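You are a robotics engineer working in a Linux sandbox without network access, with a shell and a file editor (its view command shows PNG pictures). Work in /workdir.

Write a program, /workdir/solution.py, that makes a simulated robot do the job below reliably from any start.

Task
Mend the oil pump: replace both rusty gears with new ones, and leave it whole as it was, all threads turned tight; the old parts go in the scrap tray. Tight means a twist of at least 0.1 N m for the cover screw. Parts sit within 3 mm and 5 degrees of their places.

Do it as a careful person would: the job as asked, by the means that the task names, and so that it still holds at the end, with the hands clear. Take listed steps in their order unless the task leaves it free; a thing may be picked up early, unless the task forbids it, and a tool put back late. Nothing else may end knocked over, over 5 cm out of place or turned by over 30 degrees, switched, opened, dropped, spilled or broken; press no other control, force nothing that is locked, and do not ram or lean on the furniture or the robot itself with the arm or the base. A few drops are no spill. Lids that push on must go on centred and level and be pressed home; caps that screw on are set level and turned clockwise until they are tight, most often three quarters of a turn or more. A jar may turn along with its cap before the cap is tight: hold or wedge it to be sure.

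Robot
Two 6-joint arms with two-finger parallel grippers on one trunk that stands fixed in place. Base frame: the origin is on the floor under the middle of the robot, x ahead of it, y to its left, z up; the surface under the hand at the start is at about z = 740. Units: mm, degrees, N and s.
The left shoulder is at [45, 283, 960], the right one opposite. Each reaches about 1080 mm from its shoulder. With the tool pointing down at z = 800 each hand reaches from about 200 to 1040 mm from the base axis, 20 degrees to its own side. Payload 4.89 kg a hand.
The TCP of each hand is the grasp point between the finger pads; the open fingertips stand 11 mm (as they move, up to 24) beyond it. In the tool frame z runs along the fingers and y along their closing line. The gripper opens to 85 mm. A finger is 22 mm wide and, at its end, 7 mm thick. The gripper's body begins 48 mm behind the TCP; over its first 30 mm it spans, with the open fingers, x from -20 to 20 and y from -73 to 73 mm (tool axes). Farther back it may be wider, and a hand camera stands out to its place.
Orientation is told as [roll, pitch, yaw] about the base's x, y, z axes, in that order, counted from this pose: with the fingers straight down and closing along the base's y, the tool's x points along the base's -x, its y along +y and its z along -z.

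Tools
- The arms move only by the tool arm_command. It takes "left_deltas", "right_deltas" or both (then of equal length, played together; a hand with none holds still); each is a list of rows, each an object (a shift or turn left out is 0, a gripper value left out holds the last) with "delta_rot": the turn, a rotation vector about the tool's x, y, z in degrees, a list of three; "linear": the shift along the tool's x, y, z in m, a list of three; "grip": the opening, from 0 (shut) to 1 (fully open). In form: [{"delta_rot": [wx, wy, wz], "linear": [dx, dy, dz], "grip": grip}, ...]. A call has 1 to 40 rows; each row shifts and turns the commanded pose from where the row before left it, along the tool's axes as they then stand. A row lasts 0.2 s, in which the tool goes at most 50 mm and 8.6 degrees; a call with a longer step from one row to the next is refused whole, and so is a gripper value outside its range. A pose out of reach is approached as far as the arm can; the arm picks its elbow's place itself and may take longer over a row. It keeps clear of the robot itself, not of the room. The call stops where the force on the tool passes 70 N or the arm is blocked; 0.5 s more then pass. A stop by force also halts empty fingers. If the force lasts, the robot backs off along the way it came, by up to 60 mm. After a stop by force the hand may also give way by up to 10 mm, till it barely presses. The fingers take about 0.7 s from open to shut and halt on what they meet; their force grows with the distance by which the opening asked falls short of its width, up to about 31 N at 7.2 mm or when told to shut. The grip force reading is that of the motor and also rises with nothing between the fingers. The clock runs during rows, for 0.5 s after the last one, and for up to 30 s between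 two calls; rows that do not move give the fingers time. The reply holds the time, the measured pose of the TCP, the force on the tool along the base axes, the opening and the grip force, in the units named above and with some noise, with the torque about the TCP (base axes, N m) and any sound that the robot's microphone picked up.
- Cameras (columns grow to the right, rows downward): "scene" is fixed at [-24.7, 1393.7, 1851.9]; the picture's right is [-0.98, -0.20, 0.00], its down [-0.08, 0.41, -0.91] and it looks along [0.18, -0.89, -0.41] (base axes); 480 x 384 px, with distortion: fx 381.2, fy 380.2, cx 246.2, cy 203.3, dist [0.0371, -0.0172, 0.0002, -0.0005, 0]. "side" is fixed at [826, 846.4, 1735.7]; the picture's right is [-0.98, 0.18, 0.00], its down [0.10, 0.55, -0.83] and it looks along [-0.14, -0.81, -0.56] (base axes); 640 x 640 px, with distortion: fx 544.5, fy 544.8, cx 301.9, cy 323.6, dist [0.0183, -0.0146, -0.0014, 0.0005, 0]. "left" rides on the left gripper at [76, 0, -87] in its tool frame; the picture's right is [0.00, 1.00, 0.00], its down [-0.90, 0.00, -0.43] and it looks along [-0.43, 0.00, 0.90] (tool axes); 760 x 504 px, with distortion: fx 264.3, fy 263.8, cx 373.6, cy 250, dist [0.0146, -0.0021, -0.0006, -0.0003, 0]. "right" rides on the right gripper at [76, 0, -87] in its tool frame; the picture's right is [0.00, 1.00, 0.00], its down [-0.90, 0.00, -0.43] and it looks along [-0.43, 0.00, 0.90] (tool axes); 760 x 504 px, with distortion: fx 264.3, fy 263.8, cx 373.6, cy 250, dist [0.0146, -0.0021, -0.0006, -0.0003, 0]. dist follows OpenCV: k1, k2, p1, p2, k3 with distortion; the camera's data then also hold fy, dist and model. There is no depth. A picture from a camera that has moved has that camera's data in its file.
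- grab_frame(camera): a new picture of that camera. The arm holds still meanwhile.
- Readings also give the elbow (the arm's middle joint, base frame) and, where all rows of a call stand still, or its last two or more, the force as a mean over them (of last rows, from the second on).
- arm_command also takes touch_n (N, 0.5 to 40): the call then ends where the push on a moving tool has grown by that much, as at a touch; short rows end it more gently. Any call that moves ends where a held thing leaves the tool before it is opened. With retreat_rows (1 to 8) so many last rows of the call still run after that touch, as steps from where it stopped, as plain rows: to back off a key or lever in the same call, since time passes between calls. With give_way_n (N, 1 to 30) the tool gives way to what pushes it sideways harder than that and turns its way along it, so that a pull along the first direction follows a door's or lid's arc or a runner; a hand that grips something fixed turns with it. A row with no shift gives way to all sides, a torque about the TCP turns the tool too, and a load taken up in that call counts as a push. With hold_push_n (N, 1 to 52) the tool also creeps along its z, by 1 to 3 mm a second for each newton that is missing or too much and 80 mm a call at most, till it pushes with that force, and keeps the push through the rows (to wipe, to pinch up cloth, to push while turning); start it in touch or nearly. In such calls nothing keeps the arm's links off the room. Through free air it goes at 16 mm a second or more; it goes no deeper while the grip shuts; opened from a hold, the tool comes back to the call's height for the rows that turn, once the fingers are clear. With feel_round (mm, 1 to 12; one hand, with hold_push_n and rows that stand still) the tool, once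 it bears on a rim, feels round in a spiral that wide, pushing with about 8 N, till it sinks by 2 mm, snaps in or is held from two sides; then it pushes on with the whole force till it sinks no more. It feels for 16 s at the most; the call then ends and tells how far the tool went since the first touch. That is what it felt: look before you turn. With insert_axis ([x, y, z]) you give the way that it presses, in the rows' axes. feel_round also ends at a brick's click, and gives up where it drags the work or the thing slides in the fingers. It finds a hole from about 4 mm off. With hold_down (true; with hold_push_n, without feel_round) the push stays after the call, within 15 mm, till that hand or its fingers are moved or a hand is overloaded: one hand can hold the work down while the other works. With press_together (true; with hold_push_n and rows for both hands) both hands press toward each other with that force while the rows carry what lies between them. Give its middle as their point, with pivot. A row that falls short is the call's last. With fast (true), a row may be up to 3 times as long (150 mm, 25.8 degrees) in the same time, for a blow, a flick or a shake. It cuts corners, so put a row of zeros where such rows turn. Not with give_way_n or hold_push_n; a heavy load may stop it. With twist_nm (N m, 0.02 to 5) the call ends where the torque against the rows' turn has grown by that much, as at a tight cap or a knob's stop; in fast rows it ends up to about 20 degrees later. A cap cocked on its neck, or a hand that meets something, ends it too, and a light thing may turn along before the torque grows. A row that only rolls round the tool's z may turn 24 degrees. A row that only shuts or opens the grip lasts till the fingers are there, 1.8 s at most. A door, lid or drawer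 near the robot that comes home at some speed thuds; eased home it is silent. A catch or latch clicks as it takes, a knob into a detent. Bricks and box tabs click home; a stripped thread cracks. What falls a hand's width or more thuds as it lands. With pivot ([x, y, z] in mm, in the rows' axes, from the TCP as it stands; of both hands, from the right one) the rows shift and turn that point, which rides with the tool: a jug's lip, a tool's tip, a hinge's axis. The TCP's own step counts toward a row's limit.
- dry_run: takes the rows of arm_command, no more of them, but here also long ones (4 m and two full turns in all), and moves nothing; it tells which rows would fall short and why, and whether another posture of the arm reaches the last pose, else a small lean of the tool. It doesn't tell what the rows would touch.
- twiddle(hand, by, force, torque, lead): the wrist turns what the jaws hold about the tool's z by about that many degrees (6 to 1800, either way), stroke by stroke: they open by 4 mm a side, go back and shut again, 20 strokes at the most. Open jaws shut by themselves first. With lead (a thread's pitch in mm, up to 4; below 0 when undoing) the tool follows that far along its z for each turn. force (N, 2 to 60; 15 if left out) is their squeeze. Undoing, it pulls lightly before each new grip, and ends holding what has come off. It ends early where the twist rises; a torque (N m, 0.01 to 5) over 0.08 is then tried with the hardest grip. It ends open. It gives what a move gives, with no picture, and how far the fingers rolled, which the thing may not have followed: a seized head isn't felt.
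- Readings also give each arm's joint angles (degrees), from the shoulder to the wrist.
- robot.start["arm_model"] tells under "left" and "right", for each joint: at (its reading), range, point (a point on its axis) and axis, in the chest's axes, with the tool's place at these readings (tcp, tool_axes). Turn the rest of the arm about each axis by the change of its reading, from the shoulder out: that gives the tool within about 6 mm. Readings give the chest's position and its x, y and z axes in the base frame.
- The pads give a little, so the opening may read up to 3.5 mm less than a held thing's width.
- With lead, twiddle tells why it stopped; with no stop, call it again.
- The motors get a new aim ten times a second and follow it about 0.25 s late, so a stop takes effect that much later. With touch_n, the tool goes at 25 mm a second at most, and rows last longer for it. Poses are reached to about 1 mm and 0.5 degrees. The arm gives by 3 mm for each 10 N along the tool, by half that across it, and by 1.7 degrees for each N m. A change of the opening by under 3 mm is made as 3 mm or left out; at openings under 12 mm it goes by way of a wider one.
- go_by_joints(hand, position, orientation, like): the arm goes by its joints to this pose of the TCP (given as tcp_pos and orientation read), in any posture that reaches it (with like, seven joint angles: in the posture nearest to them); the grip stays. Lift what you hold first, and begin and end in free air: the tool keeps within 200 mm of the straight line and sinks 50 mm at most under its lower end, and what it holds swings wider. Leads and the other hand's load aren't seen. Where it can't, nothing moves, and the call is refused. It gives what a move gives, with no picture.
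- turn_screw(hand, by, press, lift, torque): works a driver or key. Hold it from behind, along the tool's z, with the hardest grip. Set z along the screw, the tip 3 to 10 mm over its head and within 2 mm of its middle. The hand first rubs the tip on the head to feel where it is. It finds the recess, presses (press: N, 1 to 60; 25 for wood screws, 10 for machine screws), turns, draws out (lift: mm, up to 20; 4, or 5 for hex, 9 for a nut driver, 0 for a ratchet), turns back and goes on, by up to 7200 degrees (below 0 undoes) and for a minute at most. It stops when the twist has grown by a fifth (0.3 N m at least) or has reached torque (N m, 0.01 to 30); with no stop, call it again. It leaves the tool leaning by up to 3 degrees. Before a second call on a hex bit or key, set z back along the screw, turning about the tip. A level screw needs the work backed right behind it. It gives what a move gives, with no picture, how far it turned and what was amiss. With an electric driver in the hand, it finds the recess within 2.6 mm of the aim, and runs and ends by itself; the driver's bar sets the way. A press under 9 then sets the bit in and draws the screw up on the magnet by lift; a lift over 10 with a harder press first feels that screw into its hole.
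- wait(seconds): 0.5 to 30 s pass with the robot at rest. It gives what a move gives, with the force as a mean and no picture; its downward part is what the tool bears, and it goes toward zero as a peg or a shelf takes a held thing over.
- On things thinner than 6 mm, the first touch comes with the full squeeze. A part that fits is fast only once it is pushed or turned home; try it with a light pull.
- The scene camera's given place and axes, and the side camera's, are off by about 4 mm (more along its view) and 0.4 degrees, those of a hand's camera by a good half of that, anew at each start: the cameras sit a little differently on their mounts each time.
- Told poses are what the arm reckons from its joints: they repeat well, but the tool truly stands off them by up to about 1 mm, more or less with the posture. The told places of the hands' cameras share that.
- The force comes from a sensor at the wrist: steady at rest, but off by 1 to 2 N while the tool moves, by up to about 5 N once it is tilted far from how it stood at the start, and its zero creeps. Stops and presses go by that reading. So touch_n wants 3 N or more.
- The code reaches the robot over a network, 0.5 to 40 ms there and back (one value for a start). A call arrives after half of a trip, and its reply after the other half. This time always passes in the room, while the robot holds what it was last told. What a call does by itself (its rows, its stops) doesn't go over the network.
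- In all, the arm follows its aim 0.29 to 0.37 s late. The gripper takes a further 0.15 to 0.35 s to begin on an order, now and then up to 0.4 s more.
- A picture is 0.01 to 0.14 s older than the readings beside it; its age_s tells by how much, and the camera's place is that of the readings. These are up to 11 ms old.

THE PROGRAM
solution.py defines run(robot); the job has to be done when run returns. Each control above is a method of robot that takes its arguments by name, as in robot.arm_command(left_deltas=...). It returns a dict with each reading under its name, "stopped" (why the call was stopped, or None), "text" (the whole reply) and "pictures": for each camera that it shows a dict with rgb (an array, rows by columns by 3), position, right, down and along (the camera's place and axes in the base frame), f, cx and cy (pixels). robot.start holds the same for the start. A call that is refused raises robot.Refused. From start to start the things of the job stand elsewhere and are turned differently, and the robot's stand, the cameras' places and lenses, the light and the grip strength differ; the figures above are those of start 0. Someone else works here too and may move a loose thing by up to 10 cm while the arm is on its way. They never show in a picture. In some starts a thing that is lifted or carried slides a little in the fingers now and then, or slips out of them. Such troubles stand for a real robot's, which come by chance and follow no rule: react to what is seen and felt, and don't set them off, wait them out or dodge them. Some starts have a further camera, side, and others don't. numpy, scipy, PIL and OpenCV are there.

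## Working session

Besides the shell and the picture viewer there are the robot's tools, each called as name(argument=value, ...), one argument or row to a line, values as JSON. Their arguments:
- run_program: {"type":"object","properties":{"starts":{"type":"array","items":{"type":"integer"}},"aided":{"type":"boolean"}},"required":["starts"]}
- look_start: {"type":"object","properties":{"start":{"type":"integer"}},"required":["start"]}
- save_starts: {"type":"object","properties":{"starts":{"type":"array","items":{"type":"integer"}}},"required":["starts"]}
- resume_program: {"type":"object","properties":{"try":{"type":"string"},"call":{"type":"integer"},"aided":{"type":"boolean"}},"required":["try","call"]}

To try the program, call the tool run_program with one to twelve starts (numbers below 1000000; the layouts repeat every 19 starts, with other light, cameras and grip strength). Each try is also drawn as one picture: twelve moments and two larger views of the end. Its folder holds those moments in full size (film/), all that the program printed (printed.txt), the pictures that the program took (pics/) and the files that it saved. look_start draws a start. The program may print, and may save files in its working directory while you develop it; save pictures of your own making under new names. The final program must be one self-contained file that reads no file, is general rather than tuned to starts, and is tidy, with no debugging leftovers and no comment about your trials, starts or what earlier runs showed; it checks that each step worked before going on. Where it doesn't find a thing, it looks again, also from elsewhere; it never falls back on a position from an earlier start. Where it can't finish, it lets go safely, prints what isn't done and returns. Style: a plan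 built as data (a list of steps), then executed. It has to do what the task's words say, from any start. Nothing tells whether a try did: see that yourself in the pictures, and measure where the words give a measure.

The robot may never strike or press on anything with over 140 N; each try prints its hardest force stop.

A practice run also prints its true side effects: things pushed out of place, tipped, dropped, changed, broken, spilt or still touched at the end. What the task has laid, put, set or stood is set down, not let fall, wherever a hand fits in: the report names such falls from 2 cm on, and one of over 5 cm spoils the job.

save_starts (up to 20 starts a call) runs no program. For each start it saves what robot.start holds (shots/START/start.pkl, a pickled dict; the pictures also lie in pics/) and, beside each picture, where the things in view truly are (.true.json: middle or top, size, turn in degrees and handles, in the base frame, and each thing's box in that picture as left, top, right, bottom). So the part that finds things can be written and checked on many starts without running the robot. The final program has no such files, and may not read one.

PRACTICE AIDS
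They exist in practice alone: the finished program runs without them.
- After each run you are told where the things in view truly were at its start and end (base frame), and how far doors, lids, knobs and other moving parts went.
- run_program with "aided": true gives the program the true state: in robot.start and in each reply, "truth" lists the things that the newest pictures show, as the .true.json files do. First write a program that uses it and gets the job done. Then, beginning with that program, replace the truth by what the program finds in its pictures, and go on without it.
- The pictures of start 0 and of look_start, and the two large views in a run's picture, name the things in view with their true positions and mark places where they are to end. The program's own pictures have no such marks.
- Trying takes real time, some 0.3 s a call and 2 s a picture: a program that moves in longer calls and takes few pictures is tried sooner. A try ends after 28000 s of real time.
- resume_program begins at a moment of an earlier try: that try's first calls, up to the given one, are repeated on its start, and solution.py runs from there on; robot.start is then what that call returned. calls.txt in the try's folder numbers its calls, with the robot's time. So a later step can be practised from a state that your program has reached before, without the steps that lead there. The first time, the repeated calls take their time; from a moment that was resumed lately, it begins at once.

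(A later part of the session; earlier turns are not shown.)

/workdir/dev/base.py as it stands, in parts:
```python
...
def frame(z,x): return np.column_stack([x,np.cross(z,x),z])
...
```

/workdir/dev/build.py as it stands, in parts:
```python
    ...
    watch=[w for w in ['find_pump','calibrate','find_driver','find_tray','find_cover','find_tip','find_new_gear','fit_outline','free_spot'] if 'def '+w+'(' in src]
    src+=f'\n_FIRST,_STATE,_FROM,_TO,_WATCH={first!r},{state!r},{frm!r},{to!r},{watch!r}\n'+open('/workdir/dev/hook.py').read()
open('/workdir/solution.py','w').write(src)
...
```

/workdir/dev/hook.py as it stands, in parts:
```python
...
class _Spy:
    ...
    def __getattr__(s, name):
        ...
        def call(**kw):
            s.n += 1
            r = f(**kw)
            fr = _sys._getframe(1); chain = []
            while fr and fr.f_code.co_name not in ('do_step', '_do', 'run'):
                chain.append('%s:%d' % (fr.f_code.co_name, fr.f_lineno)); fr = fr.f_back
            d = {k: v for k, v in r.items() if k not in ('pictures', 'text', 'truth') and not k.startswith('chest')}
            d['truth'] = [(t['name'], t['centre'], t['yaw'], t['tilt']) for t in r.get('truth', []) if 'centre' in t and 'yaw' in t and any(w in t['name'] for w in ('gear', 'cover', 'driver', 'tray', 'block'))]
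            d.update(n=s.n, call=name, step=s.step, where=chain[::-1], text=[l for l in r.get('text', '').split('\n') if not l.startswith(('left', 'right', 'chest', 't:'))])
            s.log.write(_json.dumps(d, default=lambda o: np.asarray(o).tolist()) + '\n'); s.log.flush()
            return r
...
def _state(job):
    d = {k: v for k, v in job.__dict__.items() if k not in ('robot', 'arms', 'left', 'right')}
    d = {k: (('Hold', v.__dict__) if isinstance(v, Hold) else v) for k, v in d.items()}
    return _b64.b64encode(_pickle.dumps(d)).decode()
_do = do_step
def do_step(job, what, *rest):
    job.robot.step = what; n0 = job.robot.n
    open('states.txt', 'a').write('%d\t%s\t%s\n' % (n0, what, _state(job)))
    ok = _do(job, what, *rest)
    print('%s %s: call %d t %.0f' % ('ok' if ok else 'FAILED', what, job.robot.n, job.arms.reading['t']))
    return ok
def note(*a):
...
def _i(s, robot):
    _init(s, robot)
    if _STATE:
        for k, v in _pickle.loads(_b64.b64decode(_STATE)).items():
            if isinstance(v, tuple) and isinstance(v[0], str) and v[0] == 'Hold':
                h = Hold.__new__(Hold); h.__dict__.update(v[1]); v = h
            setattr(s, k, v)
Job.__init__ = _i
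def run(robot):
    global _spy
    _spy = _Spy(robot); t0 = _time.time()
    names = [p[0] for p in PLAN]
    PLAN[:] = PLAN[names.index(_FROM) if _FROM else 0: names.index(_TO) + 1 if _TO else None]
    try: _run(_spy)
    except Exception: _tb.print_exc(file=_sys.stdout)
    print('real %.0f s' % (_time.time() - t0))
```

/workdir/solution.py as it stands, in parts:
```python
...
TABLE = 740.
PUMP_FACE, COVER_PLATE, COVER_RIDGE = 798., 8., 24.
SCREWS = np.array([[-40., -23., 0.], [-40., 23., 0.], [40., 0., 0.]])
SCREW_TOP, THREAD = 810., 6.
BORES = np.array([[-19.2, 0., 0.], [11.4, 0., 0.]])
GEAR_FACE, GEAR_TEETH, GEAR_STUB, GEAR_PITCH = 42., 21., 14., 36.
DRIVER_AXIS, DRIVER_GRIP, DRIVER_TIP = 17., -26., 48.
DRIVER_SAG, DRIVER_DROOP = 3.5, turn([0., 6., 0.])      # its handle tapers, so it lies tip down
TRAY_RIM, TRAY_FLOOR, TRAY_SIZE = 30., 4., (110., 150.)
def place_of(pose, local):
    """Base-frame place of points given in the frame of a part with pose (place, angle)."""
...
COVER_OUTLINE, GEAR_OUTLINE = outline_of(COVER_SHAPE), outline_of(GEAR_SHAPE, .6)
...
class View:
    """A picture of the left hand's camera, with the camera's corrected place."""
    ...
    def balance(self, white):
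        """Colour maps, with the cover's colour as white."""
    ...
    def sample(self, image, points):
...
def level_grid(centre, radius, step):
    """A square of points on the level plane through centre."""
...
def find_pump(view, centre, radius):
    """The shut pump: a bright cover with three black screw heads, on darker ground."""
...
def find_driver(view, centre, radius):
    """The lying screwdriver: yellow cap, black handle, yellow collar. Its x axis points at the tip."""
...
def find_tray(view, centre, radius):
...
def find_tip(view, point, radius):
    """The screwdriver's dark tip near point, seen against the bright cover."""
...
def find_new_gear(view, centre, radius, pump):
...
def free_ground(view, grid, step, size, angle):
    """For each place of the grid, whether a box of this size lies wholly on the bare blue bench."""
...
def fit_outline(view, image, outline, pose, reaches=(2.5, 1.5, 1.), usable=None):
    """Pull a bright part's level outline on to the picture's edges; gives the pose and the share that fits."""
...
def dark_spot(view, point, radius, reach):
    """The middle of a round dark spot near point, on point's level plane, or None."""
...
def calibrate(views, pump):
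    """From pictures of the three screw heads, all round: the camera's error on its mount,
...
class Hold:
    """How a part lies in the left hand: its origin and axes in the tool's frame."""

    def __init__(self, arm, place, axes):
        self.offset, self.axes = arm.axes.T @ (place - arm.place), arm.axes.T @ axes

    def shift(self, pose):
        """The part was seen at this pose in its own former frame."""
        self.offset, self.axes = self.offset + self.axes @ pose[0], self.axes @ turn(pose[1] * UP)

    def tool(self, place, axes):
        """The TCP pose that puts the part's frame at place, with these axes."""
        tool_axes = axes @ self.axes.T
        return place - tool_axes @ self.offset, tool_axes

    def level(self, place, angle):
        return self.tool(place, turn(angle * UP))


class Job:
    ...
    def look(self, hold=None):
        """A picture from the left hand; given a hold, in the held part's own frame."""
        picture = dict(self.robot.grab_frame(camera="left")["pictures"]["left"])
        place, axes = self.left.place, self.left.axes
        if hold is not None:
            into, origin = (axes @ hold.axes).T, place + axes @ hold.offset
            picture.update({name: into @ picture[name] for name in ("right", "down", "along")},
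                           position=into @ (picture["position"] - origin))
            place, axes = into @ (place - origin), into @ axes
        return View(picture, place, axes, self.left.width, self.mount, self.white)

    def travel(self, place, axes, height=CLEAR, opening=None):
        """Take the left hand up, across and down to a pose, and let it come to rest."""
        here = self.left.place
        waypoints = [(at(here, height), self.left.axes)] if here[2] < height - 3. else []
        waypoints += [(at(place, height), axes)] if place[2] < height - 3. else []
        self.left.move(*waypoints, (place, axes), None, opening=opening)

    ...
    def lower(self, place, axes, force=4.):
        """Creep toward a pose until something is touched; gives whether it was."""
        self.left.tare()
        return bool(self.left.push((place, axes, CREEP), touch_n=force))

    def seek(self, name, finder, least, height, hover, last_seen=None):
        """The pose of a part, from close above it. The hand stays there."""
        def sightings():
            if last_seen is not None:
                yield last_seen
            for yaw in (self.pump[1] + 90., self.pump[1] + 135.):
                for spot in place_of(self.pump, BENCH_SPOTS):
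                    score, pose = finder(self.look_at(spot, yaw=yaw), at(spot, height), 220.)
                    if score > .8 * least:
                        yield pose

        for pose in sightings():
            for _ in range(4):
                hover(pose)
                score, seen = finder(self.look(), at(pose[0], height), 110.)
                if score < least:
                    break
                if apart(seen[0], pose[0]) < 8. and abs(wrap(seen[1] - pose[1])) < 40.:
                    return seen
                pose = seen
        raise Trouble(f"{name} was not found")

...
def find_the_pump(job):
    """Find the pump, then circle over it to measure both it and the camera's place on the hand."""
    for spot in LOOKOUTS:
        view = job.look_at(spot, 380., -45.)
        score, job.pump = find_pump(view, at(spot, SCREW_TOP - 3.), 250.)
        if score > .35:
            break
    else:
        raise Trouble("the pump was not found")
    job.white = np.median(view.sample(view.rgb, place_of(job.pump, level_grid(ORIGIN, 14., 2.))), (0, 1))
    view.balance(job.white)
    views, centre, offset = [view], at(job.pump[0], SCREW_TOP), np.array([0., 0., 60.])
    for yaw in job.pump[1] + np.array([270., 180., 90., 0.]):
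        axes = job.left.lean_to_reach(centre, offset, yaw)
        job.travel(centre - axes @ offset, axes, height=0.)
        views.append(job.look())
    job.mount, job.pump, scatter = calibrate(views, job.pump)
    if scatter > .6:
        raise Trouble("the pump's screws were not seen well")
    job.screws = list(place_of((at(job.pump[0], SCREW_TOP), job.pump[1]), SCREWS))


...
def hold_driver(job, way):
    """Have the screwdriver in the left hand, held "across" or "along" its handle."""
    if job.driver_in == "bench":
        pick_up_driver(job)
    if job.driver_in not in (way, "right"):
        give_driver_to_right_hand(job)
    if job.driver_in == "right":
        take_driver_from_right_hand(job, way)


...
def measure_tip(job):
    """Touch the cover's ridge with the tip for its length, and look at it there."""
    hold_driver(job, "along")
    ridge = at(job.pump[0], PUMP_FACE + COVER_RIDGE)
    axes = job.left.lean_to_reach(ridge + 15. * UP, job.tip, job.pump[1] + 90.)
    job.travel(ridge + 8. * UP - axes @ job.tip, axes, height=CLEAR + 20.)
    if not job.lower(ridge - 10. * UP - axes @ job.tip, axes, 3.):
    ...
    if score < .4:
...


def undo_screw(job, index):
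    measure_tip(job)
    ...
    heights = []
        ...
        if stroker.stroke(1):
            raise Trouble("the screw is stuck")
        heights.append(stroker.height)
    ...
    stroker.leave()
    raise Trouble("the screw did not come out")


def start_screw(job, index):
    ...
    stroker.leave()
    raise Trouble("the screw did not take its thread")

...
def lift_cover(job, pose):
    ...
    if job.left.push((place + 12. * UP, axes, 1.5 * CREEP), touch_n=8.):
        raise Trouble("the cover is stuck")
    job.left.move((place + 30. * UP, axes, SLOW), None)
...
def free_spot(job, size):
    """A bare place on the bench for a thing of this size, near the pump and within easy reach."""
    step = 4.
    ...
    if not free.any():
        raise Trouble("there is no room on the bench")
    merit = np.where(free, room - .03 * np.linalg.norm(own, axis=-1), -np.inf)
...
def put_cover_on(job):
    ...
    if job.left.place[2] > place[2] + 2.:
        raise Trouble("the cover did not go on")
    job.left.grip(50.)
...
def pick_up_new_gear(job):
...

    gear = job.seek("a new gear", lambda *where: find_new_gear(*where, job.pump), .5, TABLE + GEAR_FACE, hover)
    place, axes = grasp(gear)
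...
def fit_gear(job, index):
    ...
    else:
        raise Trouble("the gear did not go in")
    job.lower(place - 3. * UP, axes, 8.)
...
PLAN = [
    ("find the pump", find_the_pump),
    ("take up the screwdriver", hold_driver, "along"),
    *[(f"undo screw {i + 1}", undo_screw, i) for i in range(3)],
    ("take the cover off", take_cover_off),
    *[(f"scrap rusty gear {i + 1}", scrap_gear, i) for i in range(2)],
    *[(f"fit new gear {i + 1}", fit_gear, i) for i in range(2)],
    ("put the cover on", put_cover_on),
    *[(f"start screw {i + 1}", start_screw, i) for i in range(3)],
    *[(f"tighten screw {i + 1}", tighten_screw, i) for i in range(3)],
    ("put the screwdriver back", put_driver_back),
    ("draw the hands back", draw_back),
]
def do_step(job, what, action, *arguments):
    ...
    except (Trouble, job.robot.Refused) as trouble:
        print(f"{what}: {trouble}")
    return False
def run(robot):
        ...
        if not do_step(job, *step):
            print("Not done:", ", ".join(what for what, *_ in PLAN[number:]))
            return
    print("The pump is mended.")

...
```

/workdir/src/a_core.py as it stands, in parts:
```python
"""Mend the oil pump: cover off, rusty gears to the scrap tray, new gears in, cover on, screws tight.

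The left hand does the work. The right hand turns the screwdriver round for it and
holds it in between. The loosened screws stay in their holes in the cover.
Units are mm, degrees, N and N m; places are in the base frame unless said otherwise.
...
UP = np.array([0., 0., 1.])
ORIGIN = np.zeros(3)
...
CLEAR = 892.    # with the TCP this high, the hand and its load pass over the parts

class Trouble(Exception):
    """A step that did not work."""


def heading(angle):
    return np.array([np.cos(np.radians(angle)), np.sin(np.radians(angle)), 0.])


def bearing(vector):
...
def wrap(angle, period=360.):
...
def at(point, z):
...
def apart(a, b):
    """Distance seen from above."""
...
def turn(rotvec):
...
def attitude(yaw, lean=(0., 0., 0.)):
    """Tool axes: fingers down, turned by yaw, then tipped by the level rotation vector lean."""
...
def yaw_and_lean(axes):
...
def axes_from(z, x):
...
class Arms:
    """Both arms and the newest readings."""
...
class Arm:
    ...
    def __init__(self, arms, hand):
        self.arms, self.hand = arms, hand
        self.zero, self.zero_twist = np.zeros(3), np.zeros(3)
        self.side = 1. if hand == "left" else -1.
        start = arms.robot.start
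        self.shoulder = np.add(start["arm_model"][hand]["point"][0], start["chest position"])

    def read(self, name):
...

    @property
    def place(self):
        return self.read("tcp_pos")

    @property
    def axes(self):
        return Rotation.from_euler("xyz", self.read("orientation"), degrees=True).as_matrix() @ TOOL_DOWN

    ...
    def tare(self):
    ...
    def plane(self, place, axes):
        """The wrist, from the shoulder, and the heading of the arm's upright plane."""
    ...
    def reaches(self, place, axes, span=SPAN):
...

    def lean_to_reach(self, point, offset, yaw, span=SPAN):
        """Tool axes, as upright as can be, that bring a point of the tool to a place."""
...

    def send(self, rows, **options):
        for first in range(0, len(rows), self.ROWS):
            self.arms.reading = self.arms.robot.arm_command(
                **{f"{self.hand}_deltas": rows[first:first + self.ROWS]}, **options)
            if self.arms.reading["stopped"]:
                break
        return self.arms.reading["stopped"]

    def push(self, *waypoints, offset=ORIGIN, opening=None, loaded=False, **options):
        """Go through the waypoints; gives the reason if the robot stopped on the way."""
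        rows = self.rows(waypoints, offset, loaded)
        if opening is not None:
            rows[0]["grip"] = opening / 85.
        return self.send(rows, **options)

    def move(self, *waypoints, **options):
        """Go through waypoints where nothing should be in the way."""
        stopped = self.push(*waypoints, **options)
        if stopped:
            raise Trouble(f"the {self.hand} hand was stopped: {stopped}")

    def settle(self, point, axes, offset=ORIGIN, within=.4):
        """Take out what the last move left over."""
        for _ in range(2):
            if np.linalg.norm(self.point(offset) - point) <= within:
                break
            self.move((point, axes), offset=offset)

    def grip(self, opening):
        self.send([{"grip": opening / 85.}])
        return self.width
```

View /tmp/m.png

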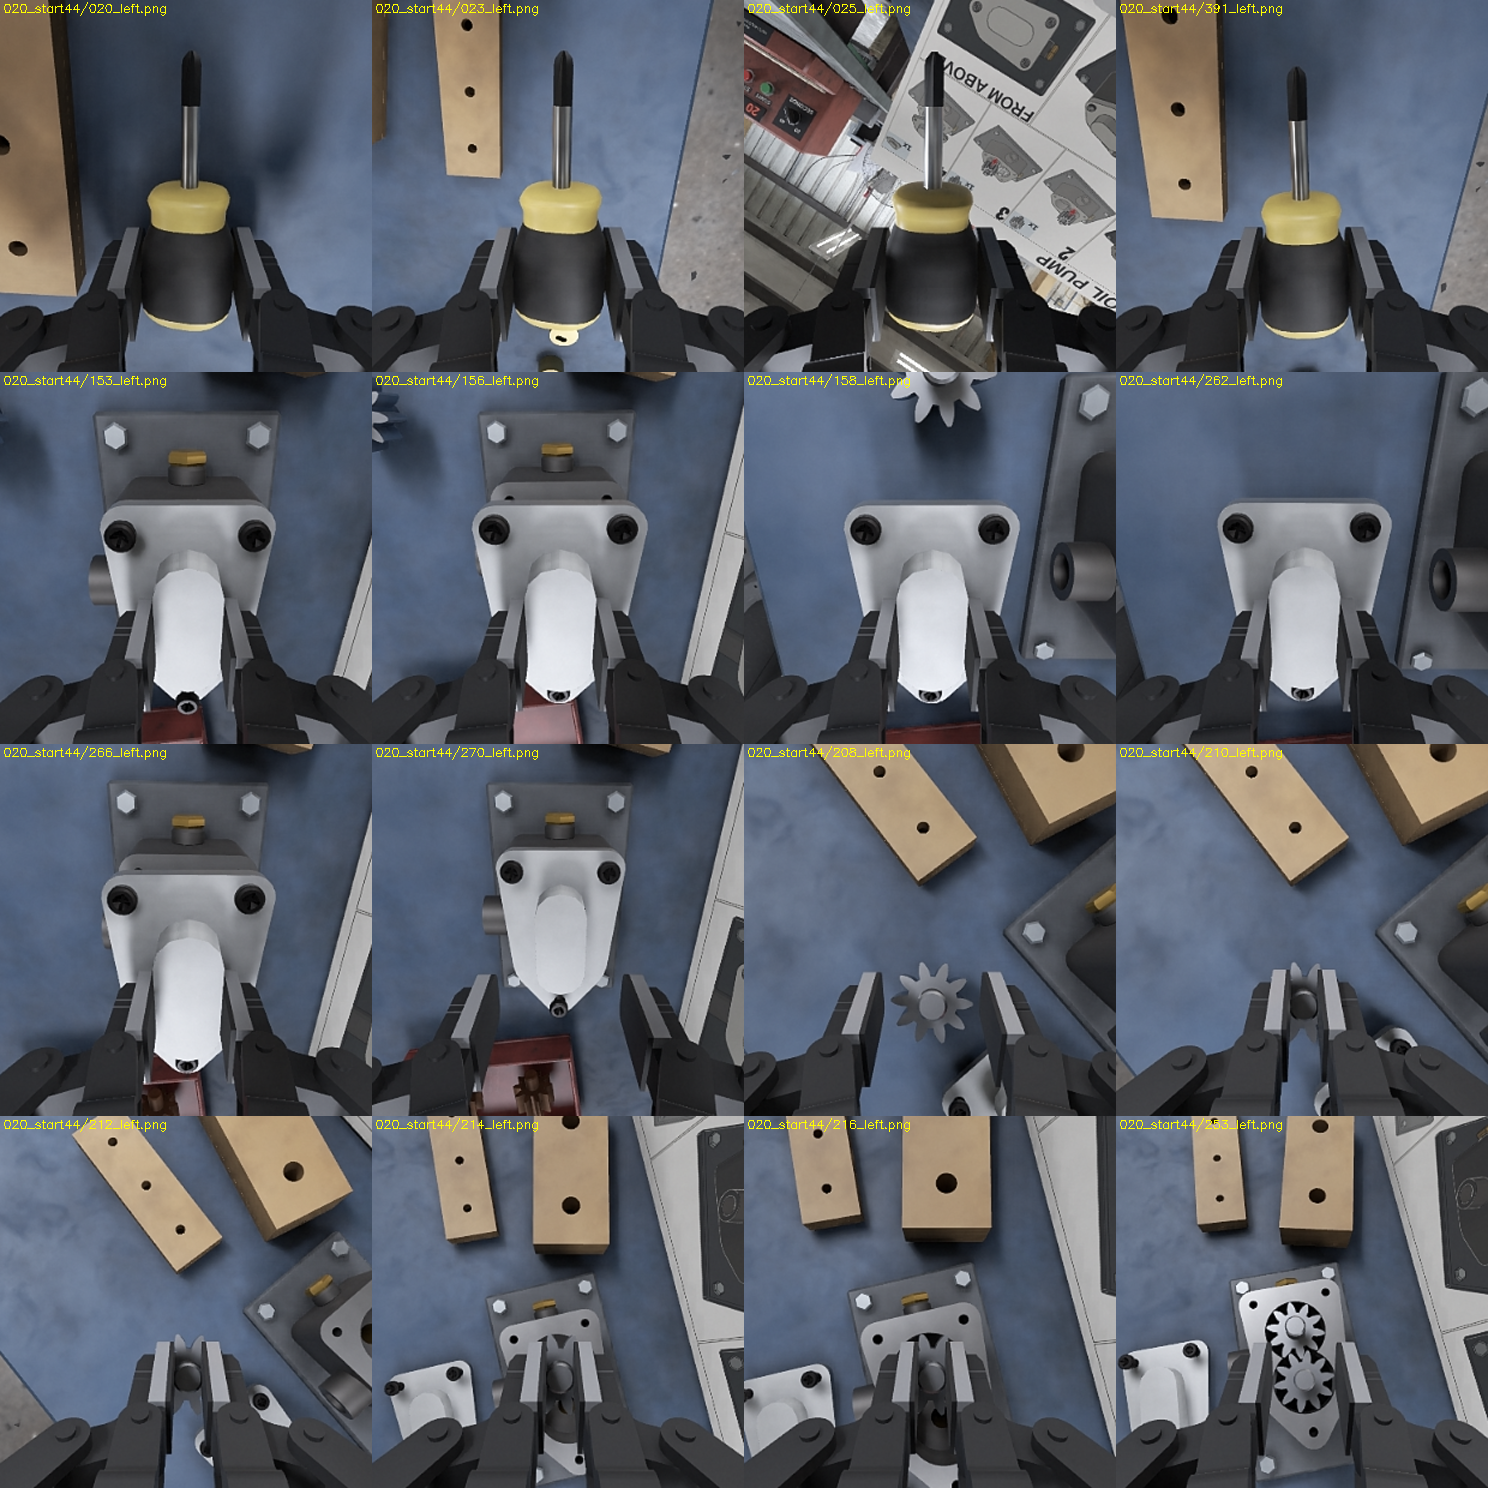

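```bash
cd /workdir && cp -r src src_v1 && python3 - <<'E'
import re
p='src/a_core.py'; s=open(p).read()
s=s.replace('''class Trouble(Exception):
    """A step that did not work."""
''','''class Trouble(Exception):
    """A step that did not work; back_to names an earlier step that has to be done again."""

    def __init__(self, why, back_to=None):
        super().__init__(why)
        self.back_to = back_to
''')
s=s.replace('''        self.zero, self.zero_twist = np.zeros(3), np.zeros(3)
        self.side =''','''        self.zero, self.zero_twist = np.zeros(3), np.zeros(3)
        self.taken, self.least = None, 0.
        self.side =''')
s=s.replace('''    @property
    def force(self):''','''    @property
    def load(self):
        """What the fingers hold."""
        return self.taken if self.width > self.least else None

    @property
    def force(self):''')
a=s.index('    def send(self'); 
s=s[:a]+'''    def send(self, rows, **options):
        """Play rows; gives the reason if the robot stopped on the way."""
        if rows[0].get("grip"):
            self.taken = None
        load = self.load
        for first in range(0, len(rows), self.ROWS):
            reading = self.arms.reading = self.arms.robot.arm_command(
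                **{f"{self.hand}_deltas": rows[first:first + self.ROWS]}, **options)
            if load and (not self.load or "left the tool" in (reading["stopped"] or "")):
                self.taken = None
                raise Trouble(f"{load} slipped out of the {self.hand} hand")
            if reading["stopped"]:
                return reading["stopped"]
            if "out of reach" in reading["text"]:
                raise Trouble(f"the {self.hand} hand fell short")
        return None

    def push(self, *waypoints, offset=ORIGIN, opening=None, loaded=False, **options):
        """Go through waypoints where something may stop the hand; gives the reason if it did."""
        rows = self.rows(waypoints, offset, loaded)
        if opening is not None:
            rows[0]["grip"] = opening / 85.
        return self.send(rows, **options)

    def move(self, *waypoints, **options):
        """Go through waypoints where nothing should be in the way."""
        stopped = self.push(*waypoints, **options)
        if stopped:
            raise Trouble(f"the {self.hand} hand was stopped: {stopped}")

    def settle(self, point, axes, within=.6):
        """Take out what the last move left over."""
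        if np.linalg.norm(self.place - point) > within:
            self.move((point, axes))

    def open(self, opening):
        self.send([{"grip": opening / 85.}])

    def take(self, name, least, most):
        """Shut the fingers on a thing whose width lies between least and most."""
        opening = min(self.width, 85.)
        self.send([{"grip": 0.}])
        if not least < self.width < most:
            self.open(opening)
            raise Trouble(f"the {self.hand} hand did not get hold of {name}")
        self.taken, self.least = name, least
'''
s=s.replace('''    def lean_to_reach(self''','''    def over(self, place, axes, height):
        """The point above place at this height, or as far up as the arm gets."""
        while height > place[2] and not self.reaches(at(place, height), axes):
            height -= 5.
        return at(place, max(height, place[2]))

    def lean_to_reach(self''')
open(p,'w').write(s)
E
cat > src/c_job.py <<'E'
# -------------------------------------------------------- the state of the job

CREEP, SLOW = .03, .25      # paces, as shares of the arm's full speed
CAMERA = np.array([76., 0., -87.])
LOOKOUTS = [(740., 20.), (680., 200.), (820., 100.)]
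BENCH_SPOTS = [(-110., -45., 0.), (130., -45., 0.), (-330., -45., 0.), (0., -110., 0.), (-220., -110., 0.)]
DRIVER, COVER, OLD_GEAR, NEW_GEAR = "the screwdriver", "the cover", "a rusty gear", "a new gear"


class Hold:
    """How a part lies in the left hand: its origin and axes in the tool's frame."""

    def __init__(self, arm, place, axes):
        self.offset, self.axes = arm.axes.T @ (place - arm.place), arm.axes.T @ axes

    def shift(self, pose):
        """The part was seen at this pose in its own former frame."""
        self.offset, self.axes = self.offset + self.axes @ pose[0], self.axes @ turn(pose[1] * UP)

    def tool(self, place, axes):
        """The TCP pose that puts the part's frame at place, with these axes."""
        tool_axes = axes @ self.axes.T
        return place - tool_axes @ self.offset, tool_axes

    def level(self, place, angle):
        return self.tool(place, turn(angle * UP))


class Job:
    def __init__(self, robot):
        self.robot, self.arms = robot, Arms(robot)
        self.left, self.right = self.arms.left, self.arms.right
        self.mount, self.white = np.zeros(6), np.full(3, 170.)
        self.pump = self.tray = self.cover = self.driver_home = None
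        self.hold = self.driver_way = self.tip = None
        self.screws = []

    def look(self, hold=None):
        """A picture from the left hand; given a hold, in the held part's own frame."""
        picture = dict(self.robot.grab_frame(camera="left")["pictures"]["left"])
        place, axes = self.left.place, self.left.axes
        if hold is not None:
            into, origin = (axes @ hold.axes).T, place + axes @ hold.offset
            picture.update({name: into @ picture[name] for name in ("right", "down", "along")},
                           position=into @ (picture["position"] - origin))
            place, axes = into @ (place - origin), into @ axes
        return View(picture, place, axes, self.left.width, self.mount, self.white)

    def travel(self, place, axes, height=CLEAR, opening=None):
        """Take the left hand up, across and down to a pose, and let it come to rest."""
        arm = self.left
        waypoints = [(arm.over(arm.place, arm.axes, height), arm.axes)] if arm.place[2] < height - 3. else []
        waypoints += [(arm.over(place, axes, height), axes)] if place[2] < height - 3. else []
        arm.move(*waypoints, (place, axes), None, opening=opening)

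    def look_at(self, spot, height=260., yaw=None):
        offset = CAMERA + height * np.array([-.14, 0., 1.])
        axes = self.left.lean_to_reach(at(spot, TABLE), offset, self.pump[1] + 90. if yaw is None else yaw)
        self.travel(at(spot, TABLE) - axes @ offset, axes)
        return self.look()

    def approach(self, place, axes):
        """Go down to a pose among the parts, ready to stop at a touch."""
        if self.left.push((place, axes, SLOW / 2), None, touch_n=8.):
            raise Trouble("something is in the hand's way")

    def lower(self, place, axes, force=4.):
        """Creep toward a pose until something is touched; gives whether it was."""
        self.left.tare()
        return bool(self.left.push((place, axes, CREEP), touch_n=force))

    def set_down(self, place, axes, opening, rise):
        """Lower the load till it rests on what is under this pose, let go and rise."""
        self.approach(place + 12. * UP, axes)
        if not self.lower(place - 10. * UP, axes):
            raise Trouble(f"{self.left.load} found nothing to rest on")
        self.left.open(opening)
        self.left.move((self.left.over(place, axes, place[2] + rise), axes, 2 * SLOW), None)

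    def seek(self, name, finder, least, height, hover, last_seen=None):
        """The pose of a part, from close above it. The hand stays there."""
        def sightings():
            if last_seen is not None:
                yield last_seen
            for yaw in (self.pump[1] + 90., self.pump[1] + 135.):
                for spot in place_of(self.pump, BENCH_SPOTS):
                    score, pose = finder(self.look_at(spot, yaw=yaw), at(spot, height), 220.)
                    if score > .8 * least:
                        yield pose

        for pose in sightings():
            for _ in range(4):
                hover(pose)
                score, seen = finder(self.look(), at(pose[0], height), 110.)
                if score < least:
                    break
                if apart(seen[0], pose[0]) < 8. and abs(wrap(seen[1] - pose[1])) < 40.:
                    return seen
                pose = seen
        raise Trouble(f"{name} was not found")

    def free_spot(self, size):
        """A bare place on the bench for a thing of this size, near the pump and within easy reach."""
        step = 4.
        grid = level_grid(at(self.pump[0], TABLE), 340., step)
        own = (grid - self.pump[0]) @ turn(self.pump[1] * UP)
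        allowed = (own[..., 1] < 30.) & (own[..., 0] < 120.) & (np.linalg.norm(grid - self.left.shoulder, axis=-1) < 880.)
        free = np.zeros_like(allowed)
        for spot in place_of(self.pump, BENCH_SPOTS):
            free |= allowed & free_ground(self.look_at(spot), grid, step, size, self.pump[1])
            room = np.minimum(step * ndimage.distance_transform_edt(free), 20.)
            if room.max() >= 12.:
                break
        if not free.any():
            raise Trouble("there is no room on the bench")
        merit = np.where(free, room - .03 * np.linalg.norm(own, axis=-1), -np.inf)
        return grid[np.unravel_index(merit.argmax(), merit.shape)]


# ------------------------------------------------------------------ the pump

def find_the_pump(job):
    """Find the pump, then circle over it to measure both it and the camera's place on the hand."""
    for spot in LOOKOUTS:
        view = job.look_at(spot, 380., -45.)
        score, pump = find_pump(view, at(spot, SCREW_TOP - 3.), 250.)
        if score > .35:
            break
    else:
        raise Trouble("the pump was not found")
    job.white = np.median(view.sample(view.rgb, place_of(pump, level_grid(ORIGIN, 14., 2.))), (0, 1))
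    view.balance(job.white)
    views, centre, offset = [view], at(pump[0], SCREW_TOP), np.array([0., 0., 60.])
    for yaw in pump[1] + np.array([270., 180., 90., 0.]):
        axes = job.left.lean_to_reach(centre, offset, yaw)
        job.travel(centre - axes @ offset, axes, height=0.)
        views.append(job.look())
    mount, pump, scatter = calibrate(views, pump)
    if scatter > .6:
        raise Trouble("the pump's screws were not seen well")
    job.mount, job.pump, job.screws = mount, pump, place_of(pump, SCREWS)


# ----------------------------------------------------------- the screwdriver

# Place and axes of the screwdriver, tip down, where the hands pass it to each other.
STATION = np.array([635., 5., 975.]), turn(-145. * UP) @ turn([-12., -33., 0.]) @ axes_from(heading(-90.), -UP)


def right_hand_at_shaft(back=0.):
    place, axes = STATION
    return place + axes @ [23., 13. + back, 0.], axes_from(-axes[:, 1], axes[:, 0])


def left_hand_at_handle(way):
    place, axes = STATION
    if way == "along":
        return place + axes @ [DRIVER_GRIP + 2., 0., 0.], axes_from(axes[:, 0], axes[:, 2])
    axes = axes @ DRIVER_DROOP.T
    return place + axes @ [DRIVER_GRIP, 0., 12.], axes_from(-axes[:, 2], axes[:, 0])


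def lying(driver):
    return driver[0] - DRIVER_SAG * UP, turn(driver[1] * UP) @ DRIVER_DROOP


def right_hand_aside(job):
    if np.linalg.norm(job.right.place - STATION[0]) < 120.:
        job.right.move(right_hand_at_shaft(70.), (place_of(job.pump, [280., 120., 200.]), attitude(-20.)))


def pick_up_driver(job):
    def grasp(pose):
        return job.left.grasp(at(place_of(pose, [DRIVER_GRIP, 0., 0.]), TABLE + 2.), pose[1] + 180.)

    def hover(pose):
        place, axes = grasp(pose)
        job.travel(place + 85. * UP, axes, opening=55.)

    driver = job.seek(DRIVER, find_driver, .6, TABLE + DRIVER_AXIS, hover, job.driver_home)
    place, axes = grasp(driver)
    job.left.move((place + 55. * UP, axes))
    job.approach(place, axes)
    job.left.take(DRIVER, 30., 39.)
    job.driver_home = job.driver_home or driver
    job.driver_way, job.hold = "across", Hold(job.left, *lying(driver))
    job.left.move((place + 40. * UP, axes, SLOW), (at(place, CLEAR), axes), None)


def give_driver_to_right_hand(job):
    place, axes = STATION
    if job.driver_way == "along":
        tool_axes = left_hand_at_handle("along")[1]
        pose = place + DRIVER_TIP * axes[:, 0] - tool_axes @ job.tip, tool_axes
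    else:
        score, seen = find_driver(job.look(job.hold), ORIGIN, 25.)
        if score > .5:
            job.hold.shift((seen[0] * [1., 0., 0.], 0.))
        pose = job.hold.tool(place, axes)
    job.travel(*pose, height=CLEAR + 30.)
    job.right.move(right_hand_at_shaft(70.), (*right_hand_at_shaft(), SLOW), opening=40.)
    job.right.take(DRIVER, 3., 9.)
    job.left.open(55.)


def take_driver_from_right_hand(job, way):
    place, axes = left_hand_at_handle(way)
    if np.linalg.norm(job.right.place - right_hand_at_shaft()[0]) > 10.:
        job.travel(place - 70. * axes[:, 2], axes, height=CLEAR + 30., opening=55.)
        job.right.move(right_hand_at_shaft(70.), right_hand_at_shaft())
    job.left.move((place, axes))
    job.left.settle(place, axes)
    job.left.take(DRIVER, 30., 39.)
    job.driver_way, job.hold = way, Hold(job.left, *STATION)
    job.tip = np.array([0., 0., DRIVER_TIP - DRIVER_GRIP - 2.])
    job.right.open(40.)
    right_hand_aside(job)


def hold_driver(job, way):
    """Have the screwdriver in the left hand, held "across" or "along" its handle."""
    if DRIVER not in (job.left.load, job.right.load):
        pick_up_driver(job)
    if job.left.load == DRIVER and job.driver_way != way:
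        give_driver_to_right_hand(job)
    if job.left.load != DRIVER:
        take_driver_from_right_hand(job, way)
    if job.left.load != DRIVER:
        raise Trouble("the screwdriver was lost between the hands")


def free_left_hand(job):
    if job.left.load == DRIVER:
        give_driver_to_right_hand(job)
        job.left.move((job.left.place - 70. * job.left.axes[:, 2], job.left.axes))
        right_hand_aside(job)


def put_driver_back(job):
    hold_driver(job, "across")
    place, axes = job.hold.tool(*lying(job.driver_home))
    job.travel(place + 60. * UP, axes, height=CLEAR + 30.)
    job.set_down(place, axes, 55., 85.)
    score, seen = find_driver(job.look(), job.driver_home[0], 30.)
    if score < .5 or abs(wrap(seen[1] - job.driver_home[1])) > 20.:
        raise Trouble("the screwdriver does not lie in its place")


# ---------------------------------------------------------------- the screws

class Stroker:
    """Turns a screw stroke by stroke, anticlockwise for way 1. From where the bit sits in
    each stroke, it learns the screw's axis and the tip's place in the hand."""
    SWEEP, PRESS = 273., 2.2
    SEAT = SCREW_TOP - 2.8      # height of the tip in a screw that is home

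    def __init__(self, job, index, way):
        self.job, self.arm, self.way = job, job.left, way
        self.screw, self.tip, self.doubt = job.screws[index], job.tip, np.eye(4)
        axes = self.arm.lean_to_reach(at(self.screw, SCREW_TOP + 15.), self.tip, 0.)
        self.lean = yaw_and_lean(axes)[1]
        self.middle = self.arm.plane(self.screw - axes @ self.tip, axes)[1]
        self.first, self.height, self.heights = -way * self.SWEEP / 2, SCREW_TOP + THREAD + 6., []

    @property
    def yaw(self):
        return wrap(yaw_and_lean(self.arm.axes)[0] - self.middle)

    @property
    def stalled(self):
        """Whether the last two strokes have left the screw at its height."""
        return len(self.heights) > 2 and abs(self.heights[-1] - self.heights[-3]) < .75

    def pose(self, height, yaw, pace=1.):
        return at(self.screw, height), attitude(self.middle + yaw, self.lean), pace

    def feel(self):
        axes = self.arm.axes
        seen = (self.arm.place + axes[:, 2] * self.tip[2] + .1 * self.arm.force)[:2]
        model = np.hstack([np.eye(2), -axes[:2, :2]])
        self.doubt += .01 * np.eye(4)
        gain = self.doubt @ model.T @ np.linalg.inv(model @ self.doubt @ model.T + .16 * np.eye(2))
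        change = gain @ (seen - model @ np.r_[self.screw[:2], self.tip[:2]])
        self.doubt -= gain @ model @ self.doubt
        self.screw[:2] += change[:2]
        self.tip[:2] += change[2:]
        self.height = self.arm.point(self.tip)[2]

    def follow(self, *waypoints):
        """Gives whether the screw resisted."""
        limit = .6 if self.way > 0 else .25
        stopped = self.arm.push(*waypoints, offset=self.tip, loaded=True, twist_nm=limit)
        self.feel()
        return bool(stopped) or -self.way * self.arm.twist > .8 * limit

    def come(self):
        """Set the tip on the screw."""
        point, axes, _ = self.pose(self.height, self.first)
        self.job.travel(point - axes @ self.tip, axes, height=CLEAR + 20.)
        if not self.job.lower(at(point, self.SEAT - 3.) - axes @ self.tip, axes, 3.):
            raise Trouble("the screwdriver's tip missed the screw")
        self.height = self.arm.point(self.tip)[2]

    def stroke(self):
        """Lift, turn back, press and turn; gives whether the screw resisted."""
        way, first, above, pressed = self.way, self.first, self.height + 6., self.height - self.PRESS
        pace = .4 if way < 0 and self.height < self.SEAT + 1.8 else 1.
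        if len(self.heights) > 14:
            raise Trouble("the screw turns without end")
        if self.follow(self.pose(above, self.yaw), None, self.pose(above, first), self.pose(self.height + 1., first),
                       self.pose(pressed, first, .1), self.pose(pressed, first + way * 47., pace)):
            return True
        pressed = self.height - self.PRESS
        if self.follow(self.pose(pressed, first + way * 54.), self.pose(pressed + way * .6, -first, pace)):
            return True
        self.heights.append(self.height)
        if len(self.heights) > 2 and abs(self.heights[-1] - self.heights[-2]) > 1.8:
            raise Trouble("the screwdriver shifted in the hand")
        return False

    def is_tight(self):
        """Turn on by small steps; whether the screw then stands a twist well over what is asked."""
        for _ in range(6):
            if self.arm.twist > .25:
                break
            self.follow(self.pose(self.height - self.PRESS, self.yaw - 6.))
        return self.arm.twist > .25

    def leave(self):
        yaw = self.yaw + 3. * (self.way < 0)
        self.arm.move(self.pose(self.height, yaw), None, self.pose(self.height + 8., yaw, SLOW),
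                      offset=self.tip, loaded=True)


def measure_tip(job):
    """Touch the cover's ridge with the tip for its length, and look at it there."""
    ridge = at(job.pump[0], PUMP_FACE + COVER_RIDGE)
    axes = job.left.lean_to_reach(ridge + 20. * UP, job.tip, job.pump[1] + 90.)
    job.travel(ridge + 12. * UP - axes @ job.tip, axes, height=CLEAR + 20.)
    if job.lower(ridge - 15. * UP - axes @ job.tip, axes, 3.):
        job.tip[2] += (job.left.point(job.tip)[2] - ridge[2]) / -job.left.axes[2, 2]
        job.left.move((ridge + 3. * UP, axes), None, offset=job.tip)
        score, point = find_tip(job.look(), job.left.point(job.tip), 10.)
        if score > .4:
            job.tip = job.left.axes.T @ (point - job.left.place)
            if np.linalg.norm(job.tip[:2]) < 6.:
                return
    free_left_hand(job)
    raise Trouble("the screwdriver does not sit straight in the hand")


def set_driver_on_screw(job, index, way):
    hold_driver(job, "along")
    measure_tip(job)
    stroker = Stroker(job, index, way)
    stroker.come()
    return stroker


def undo_screw(job, index):
    stroker = set_driver_on_screw(job, index, 1)
    while not stroker.stalled:
        if stroker.stroke():
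            raise Trouble("the screw is stuck")
    stroker.leave()
    if stroker.height < Stroker.SEAT + THREAD - 1.5:
        raise Trouble("the screw did not come out")


def start_screw(job, index):
    stroker = set_driver_on_screw(job, index, -1)
    for _ in range(3):
        if stroker.stroke():
            break
    stroker.leave()
    if stroker.stalled:
        raise Trouble("the screw did not take its thread")


def tighten_screw(job, index):
    stroker = set_driver_on_screw(job, index, -1)
    while not (stroker.stroke() and stroker.is_tight()):
        if stroker.stalled:
            raise Trouble("the screw does not go in")
    stroker.leave()
    if abs(stroker.height - Stroker.SEAT) > 1.5:
        raise Trouble("the screw is not home")


# ----------------------------------------------------------------- the cover

def cover_grasp(job, pose):
    return job.left.grasp(place_of(pose, [-2., 0., 1.5]), pose[1])


def lift_cover(job, pose):
    place, axes = cover_grasp(job, pose)
    job.travel(place + 30. * UP, axes, opening=50.)
    job.approach(place, axes)
    job.left.take(COVER, 21., 28.)
    job.hold = Hold(job.left, pose[0], turn(pose[1] * UP))
    if job.left.push((place + 12. * UP, axes, 1.5 * CREEP), touch_n=8.):
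        job.left.open(50.)
        raise Trouble("the cover is stuck", back_to="undo screw 1")
    job.left.move((place + 30. * UP, axes, SLOW), None)


def take_cover_off(job):
    free_left_hand(job)
    if job.left.load != COVER:
        job.cover = job.free_spot((112., 80.)) + COVER_PLATE * UP, job.pump[1]
        lift_cover(job, (job.pump[0] + COVER_PLATE * UP, job.pump[1]))
    place, axes = job.hold.level(*job.cover)
    job.travel(place + 60. * UP, axes)
    job.set_down(place, axes, 50., 75.)
    job.look()


def put_cover_on(job):
    def hover(pose):
        place, axes = cover_grasp(job, pose)
        job.travel(place + 75. * UP, axes, opening=50.)

    if job.left.load != COVER:
        job.cover = job.seek(COVER, find_cover, .4, TABLE + COVER_PLATE, hover, job.cover)
        lift_cover(job, job.cover)
    view = job.look(job.hold)
    job.hold.shift(fit_outline(view, view.grey, COVER_OUTLINE, (ORIGIN, 0.))[0])
    place, axes = job.hold.level(job.pump[0] + COVER_PLATE * UP, job.pump[1])
    job.travel(place + 25. * UP, axes)
    job.left.settle(place + 25. * UP, axes)
    job.look()
    job.lower(place - 6. * UP, axes, 6.)
    if job.left.place[2] > place[2] + 2.:
        raise Trouble("the cover did not go on")
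    job.left.open(50.)
    job.left.move((place + 45. * UP, axes), None)
    job.look()


# ----------------------------------------------------------------- the gears

def find_the_tray(job):
    def finder(view, centre, radius):
        score, (place, angle) = find_tray(view, centre, radius)
        return score, (place, job.pump[1] + wrap(angle - job.pump[1], 180.))

    job.tray = job.seek("the scrap tray", finder, .5, TABLE + TRAY_RIM, lambda pose: job.look_at(pose[0], 300.), job.tray)


def scrap_gear(job, index):
    find_the_tray(job)
    if job.left.load != OLD_GEAR:
        face = place_of(job.pump, BORES[index])
        place, axes = job.left.grasp(face + 1.5 * UP, job.pump[1] + 180.)
        job.travel(place + 35. * UP, axes, opening=26.)
        job.look()
        job.approach(place, axes)
        job.left.take(OLD_GEAR, 9., 14.)
        job.hold = Hold(job.left, face - GEAR_FACE * UP, turn(job.pump[1] * UP))
        job.left.move((place + 25. * UP, axes, .1), (at(place, CLEAR), axes), None)
    foot = at(place_of(job.tray, [22., 36. if index else -36., 0.]), TABLE + TRAY_FLOOR + 3.)
    place, axes = job.hold.tool(foot, turn(job.tray[1] * UP) @ turn([0., -30., 0.]))
    job.travel(place + 60. * UP, axes)
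    job.look()
    job.set_down(place, axes, 40., 90.)
    job.look()


def pick_up_new_gear(job):
    def grasp(pose):
        return job.left.grasp(pose[0] + 1.5 * UP, bearing(pose[0] - job.left.shoulder) + 212., 30.)

    def hover(pose):
        place, axes = grasp(pose)
        job.travel(place + 50. * UP, axes, opening=40.)

    gear = job.seek(NEW_GEAR, lambda *where: find_new_gear(*where, job.pump), .5, TABLE + GEAR_FACE, hover)
    place, axes = grasp(gear)
    job.approach(place, axes)
    score, seen = find_new_gear(job.look(), gear[0], 6., job.pump)
    job.left.take(NEW_GEAR, 9., 14.)
    job.hold = Hold(job.left, gear[0], turn(gear[1] * UP))
    job.left.move((place + 50. * UP, axes, SLOW), None)


def fit_gear(job, index):
    if job.left.load != NEW_GEAR:
        pick_up_new_gear(job)
    view = job.look(job.hold)
    job.hold.shift(fit_outline(view, view.steel, GEAR_OUTLINE, (ORIGIN, 0.))[0])
    yaw = bearing(-job.hold.axes.T[:, 0])
    angle = job.pump[1] + index * GEAR_PITCH / 2
    angle += GEAR_PITCH * np.round((job.pump[1] - 10. - yaw - angle) / GEAR_PITCH)
    face = place_of(job.pump, BORES[index])
    place, axes = job.hold.level(face, angle)
    job.travel(place + 55. * UP, axes)
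    job.approach(place + 28. * UP, axes)
    view = job.look()
    holes = place_of(job.pump, SCREWS[:2])
    seen = [dark_spot(view, hole, 3., 4.) for hole in holes]
    errors = [spot - hole for spot, hole in zip(seen, holes) if spot is not None]
    if errors:
        face = face + np.mean(errors, 0)
    for x, y, twist in [(0, 0, 0), (1.2, 0, 0), (-1.2, 0, 0), (0, 1.2, 0), (0, -1.2, 0), (0, 0, 7), (0, 0, -7)]:
        place, axes = job.hold.level(place_of((face, job.pump[1]), [x, y, 0.]), angle + twist)
        job.left.move((place + 25. * UP, axes), loaded=True)
        job.left.settle(place + 25. * UP, axes)
        if not job.lower(place + 13. * UP, axes, 3.):
            break
    else:
        raise Trouble("the gear did not go in")
    job.lower(place - 6. * UP, axes, 8.)
    job.left.open(26.)
    job.left.move((place + 50. * UP, axes), None)
    job.look()


def draw_back(job):
    arm = job.left
    arm.move((arm.over(arm.place, arm.axes, CLEAR + 100.), arm.axes))


# ------------------------------------------------------------------ the plan

PLAN = [
    ("find the pump", find_the_pump),
    ("take up the screwdriver", hold_driver, "along"),
    *[(f"undo screw {i + 1}", undo_screw, i) for i in range(3)],
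    ("take the cover off", take_cover_off),
    *[(f"scrap rusty gear {i + 1}", scrap_gear, i) for i in range(2)],
    *[(f"fit new gear {i + 1}", fit_gear, i) for i in range(2)],
    ("put the cover on", put_cover_on),
    *[(f"start screw {i + 1}", start_screw, i) for i in range(3)],
    *[(f"tighten screw {i + 1}", tighten_screw, i) for i in range(3)],
    ("put the screwdriver back", put_driver_back),
    ("draw the hands back", draw_back),
]
TRIES = 4


def back_off(job):
    """After a trouble, get the hands away from each other and the left one above the parts."""
    left, right = job.left, job.right
    if np.linalg.norm(right.place - STATION[0]) < 120.:
        if left.load == DRIVER:
            right.open(40.)
        else:
            left.move((left.place - 70. * left.axes[:, 2], left.axes, SLOW), opening=55.)
        right_hand_aside(job)
    left.push((left.over(left.place, left.axes, CLEAR + 20.), left.axes, SLOW), None, loaded=True)
    job.look()


def do_step(job, what, action, *arguments):
    """Gives the trouble that ended the step, if any."""
    try:
        action(job, *arguments)
    except (Trouble, job.robot.Refused) as trouble:
        print(f"{what}: {trouble}")
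        return trouble
    return None


def run(robot):
    job, names = Job(robot), [step[0] for step in PLAN]
    number, tries = 0, [0] * len(PLAN)
    while number < len(PLAN):
        trouble = do_step(job, *PLAN[number])
        if trouble is None:
            number += 1
            continue
        do_step(job, "back off", back_off)
        tries[number] += 1
        if tries[number] == TRIES:
            print("Not done:", ", ".join(names[number:]))
            return
        number = names.index(getattr(trouble, "back_to", None) or names[number])
    print("The pump is mended.")
E
python3 - <<'E'
p='/workdir/dev/hook.py'; s=open(p).read()
s=s.replace("""    ok = _do(job, what, *rest)
    print('%s %s: call %d t %.0f' % ('ok' if ok else 'FAILED', what, job.robot.n, job.arms.reading['t']))
    return ok""","""    bad = _do(job, what, *rest)
    if bad: print('   at call %d t %.0f' % (job.robot.n, job.arms.reading['t'])); note('TROUBLE', what, str(bad))
    return bad""")
s=s.replace("""    return _b64.b64encode""","""    d['_arms'] = [(a.taken, a.least) for a in (job.left, job.right)]
    return _b64.b64encode""")
s=s.replace("""            setattr(s, k, v)
""","""            setattr(s, k, v)
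        (s.left.taken, s.left.least), (s.right.taken, s.right.least) = s.__dict__.pop('_arms')
""")
s=s.replace("""    names = [p[0] for p in PLAN]
    PLAN[:] = PLAN[names.index(_FROM) if _FROM else 0: names.index(_TO) + 1 if _TO else None]
""","""    names = [p[0] for p in PLAN]
    PLAN[:] = PLAN[:names.index(_TO) + 1 if _TO else None]
    def once(i):
        step = PLAN[i]
        def skip(job, *a): PLAN[i] = step
        return (step[0], skip)
    for i in range(names.index(_FROM) if _FROM else 0): PLAN[i] = once(i)
""")
s=s.replace("    print('real %.0f s' % (_time.time() - t0))","    print('calls %d real %.0f s' % (_spy.n, _time.time() - t0))")
open(p,'w').write(s)
E
python3 dev/build.py && python3 -m pyflakes solution.py 2>/dev/null | head; nproc; free -g | head -2
```

```text
2
               total        used        free      shared  buff/cache   available
Mem:               3           0           3           0           0           3
```

```bash
cd /workdir && python3 - <<'E'
p='src/c_job.py'; s=open(p).read()
s=s.replace('''        self.first, self.height, self.heights = -way * self.SWEEP / 2, SCREW_TOP + THREAD + 6., []
''','''        self.first, self.height = -way * self.SWEEP / 2, SCREW_TOP + THREAD + 6.
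        self.strokes, self.heights = 0, []
''')
s=s.replace('''        if len(self.heights) > 14:
''','''        self.strokes += 1
        if self.strokes > 15:
''')
open(p,'w').write(s)
E
python3 dev/build.py
```

```text
(no output)
```

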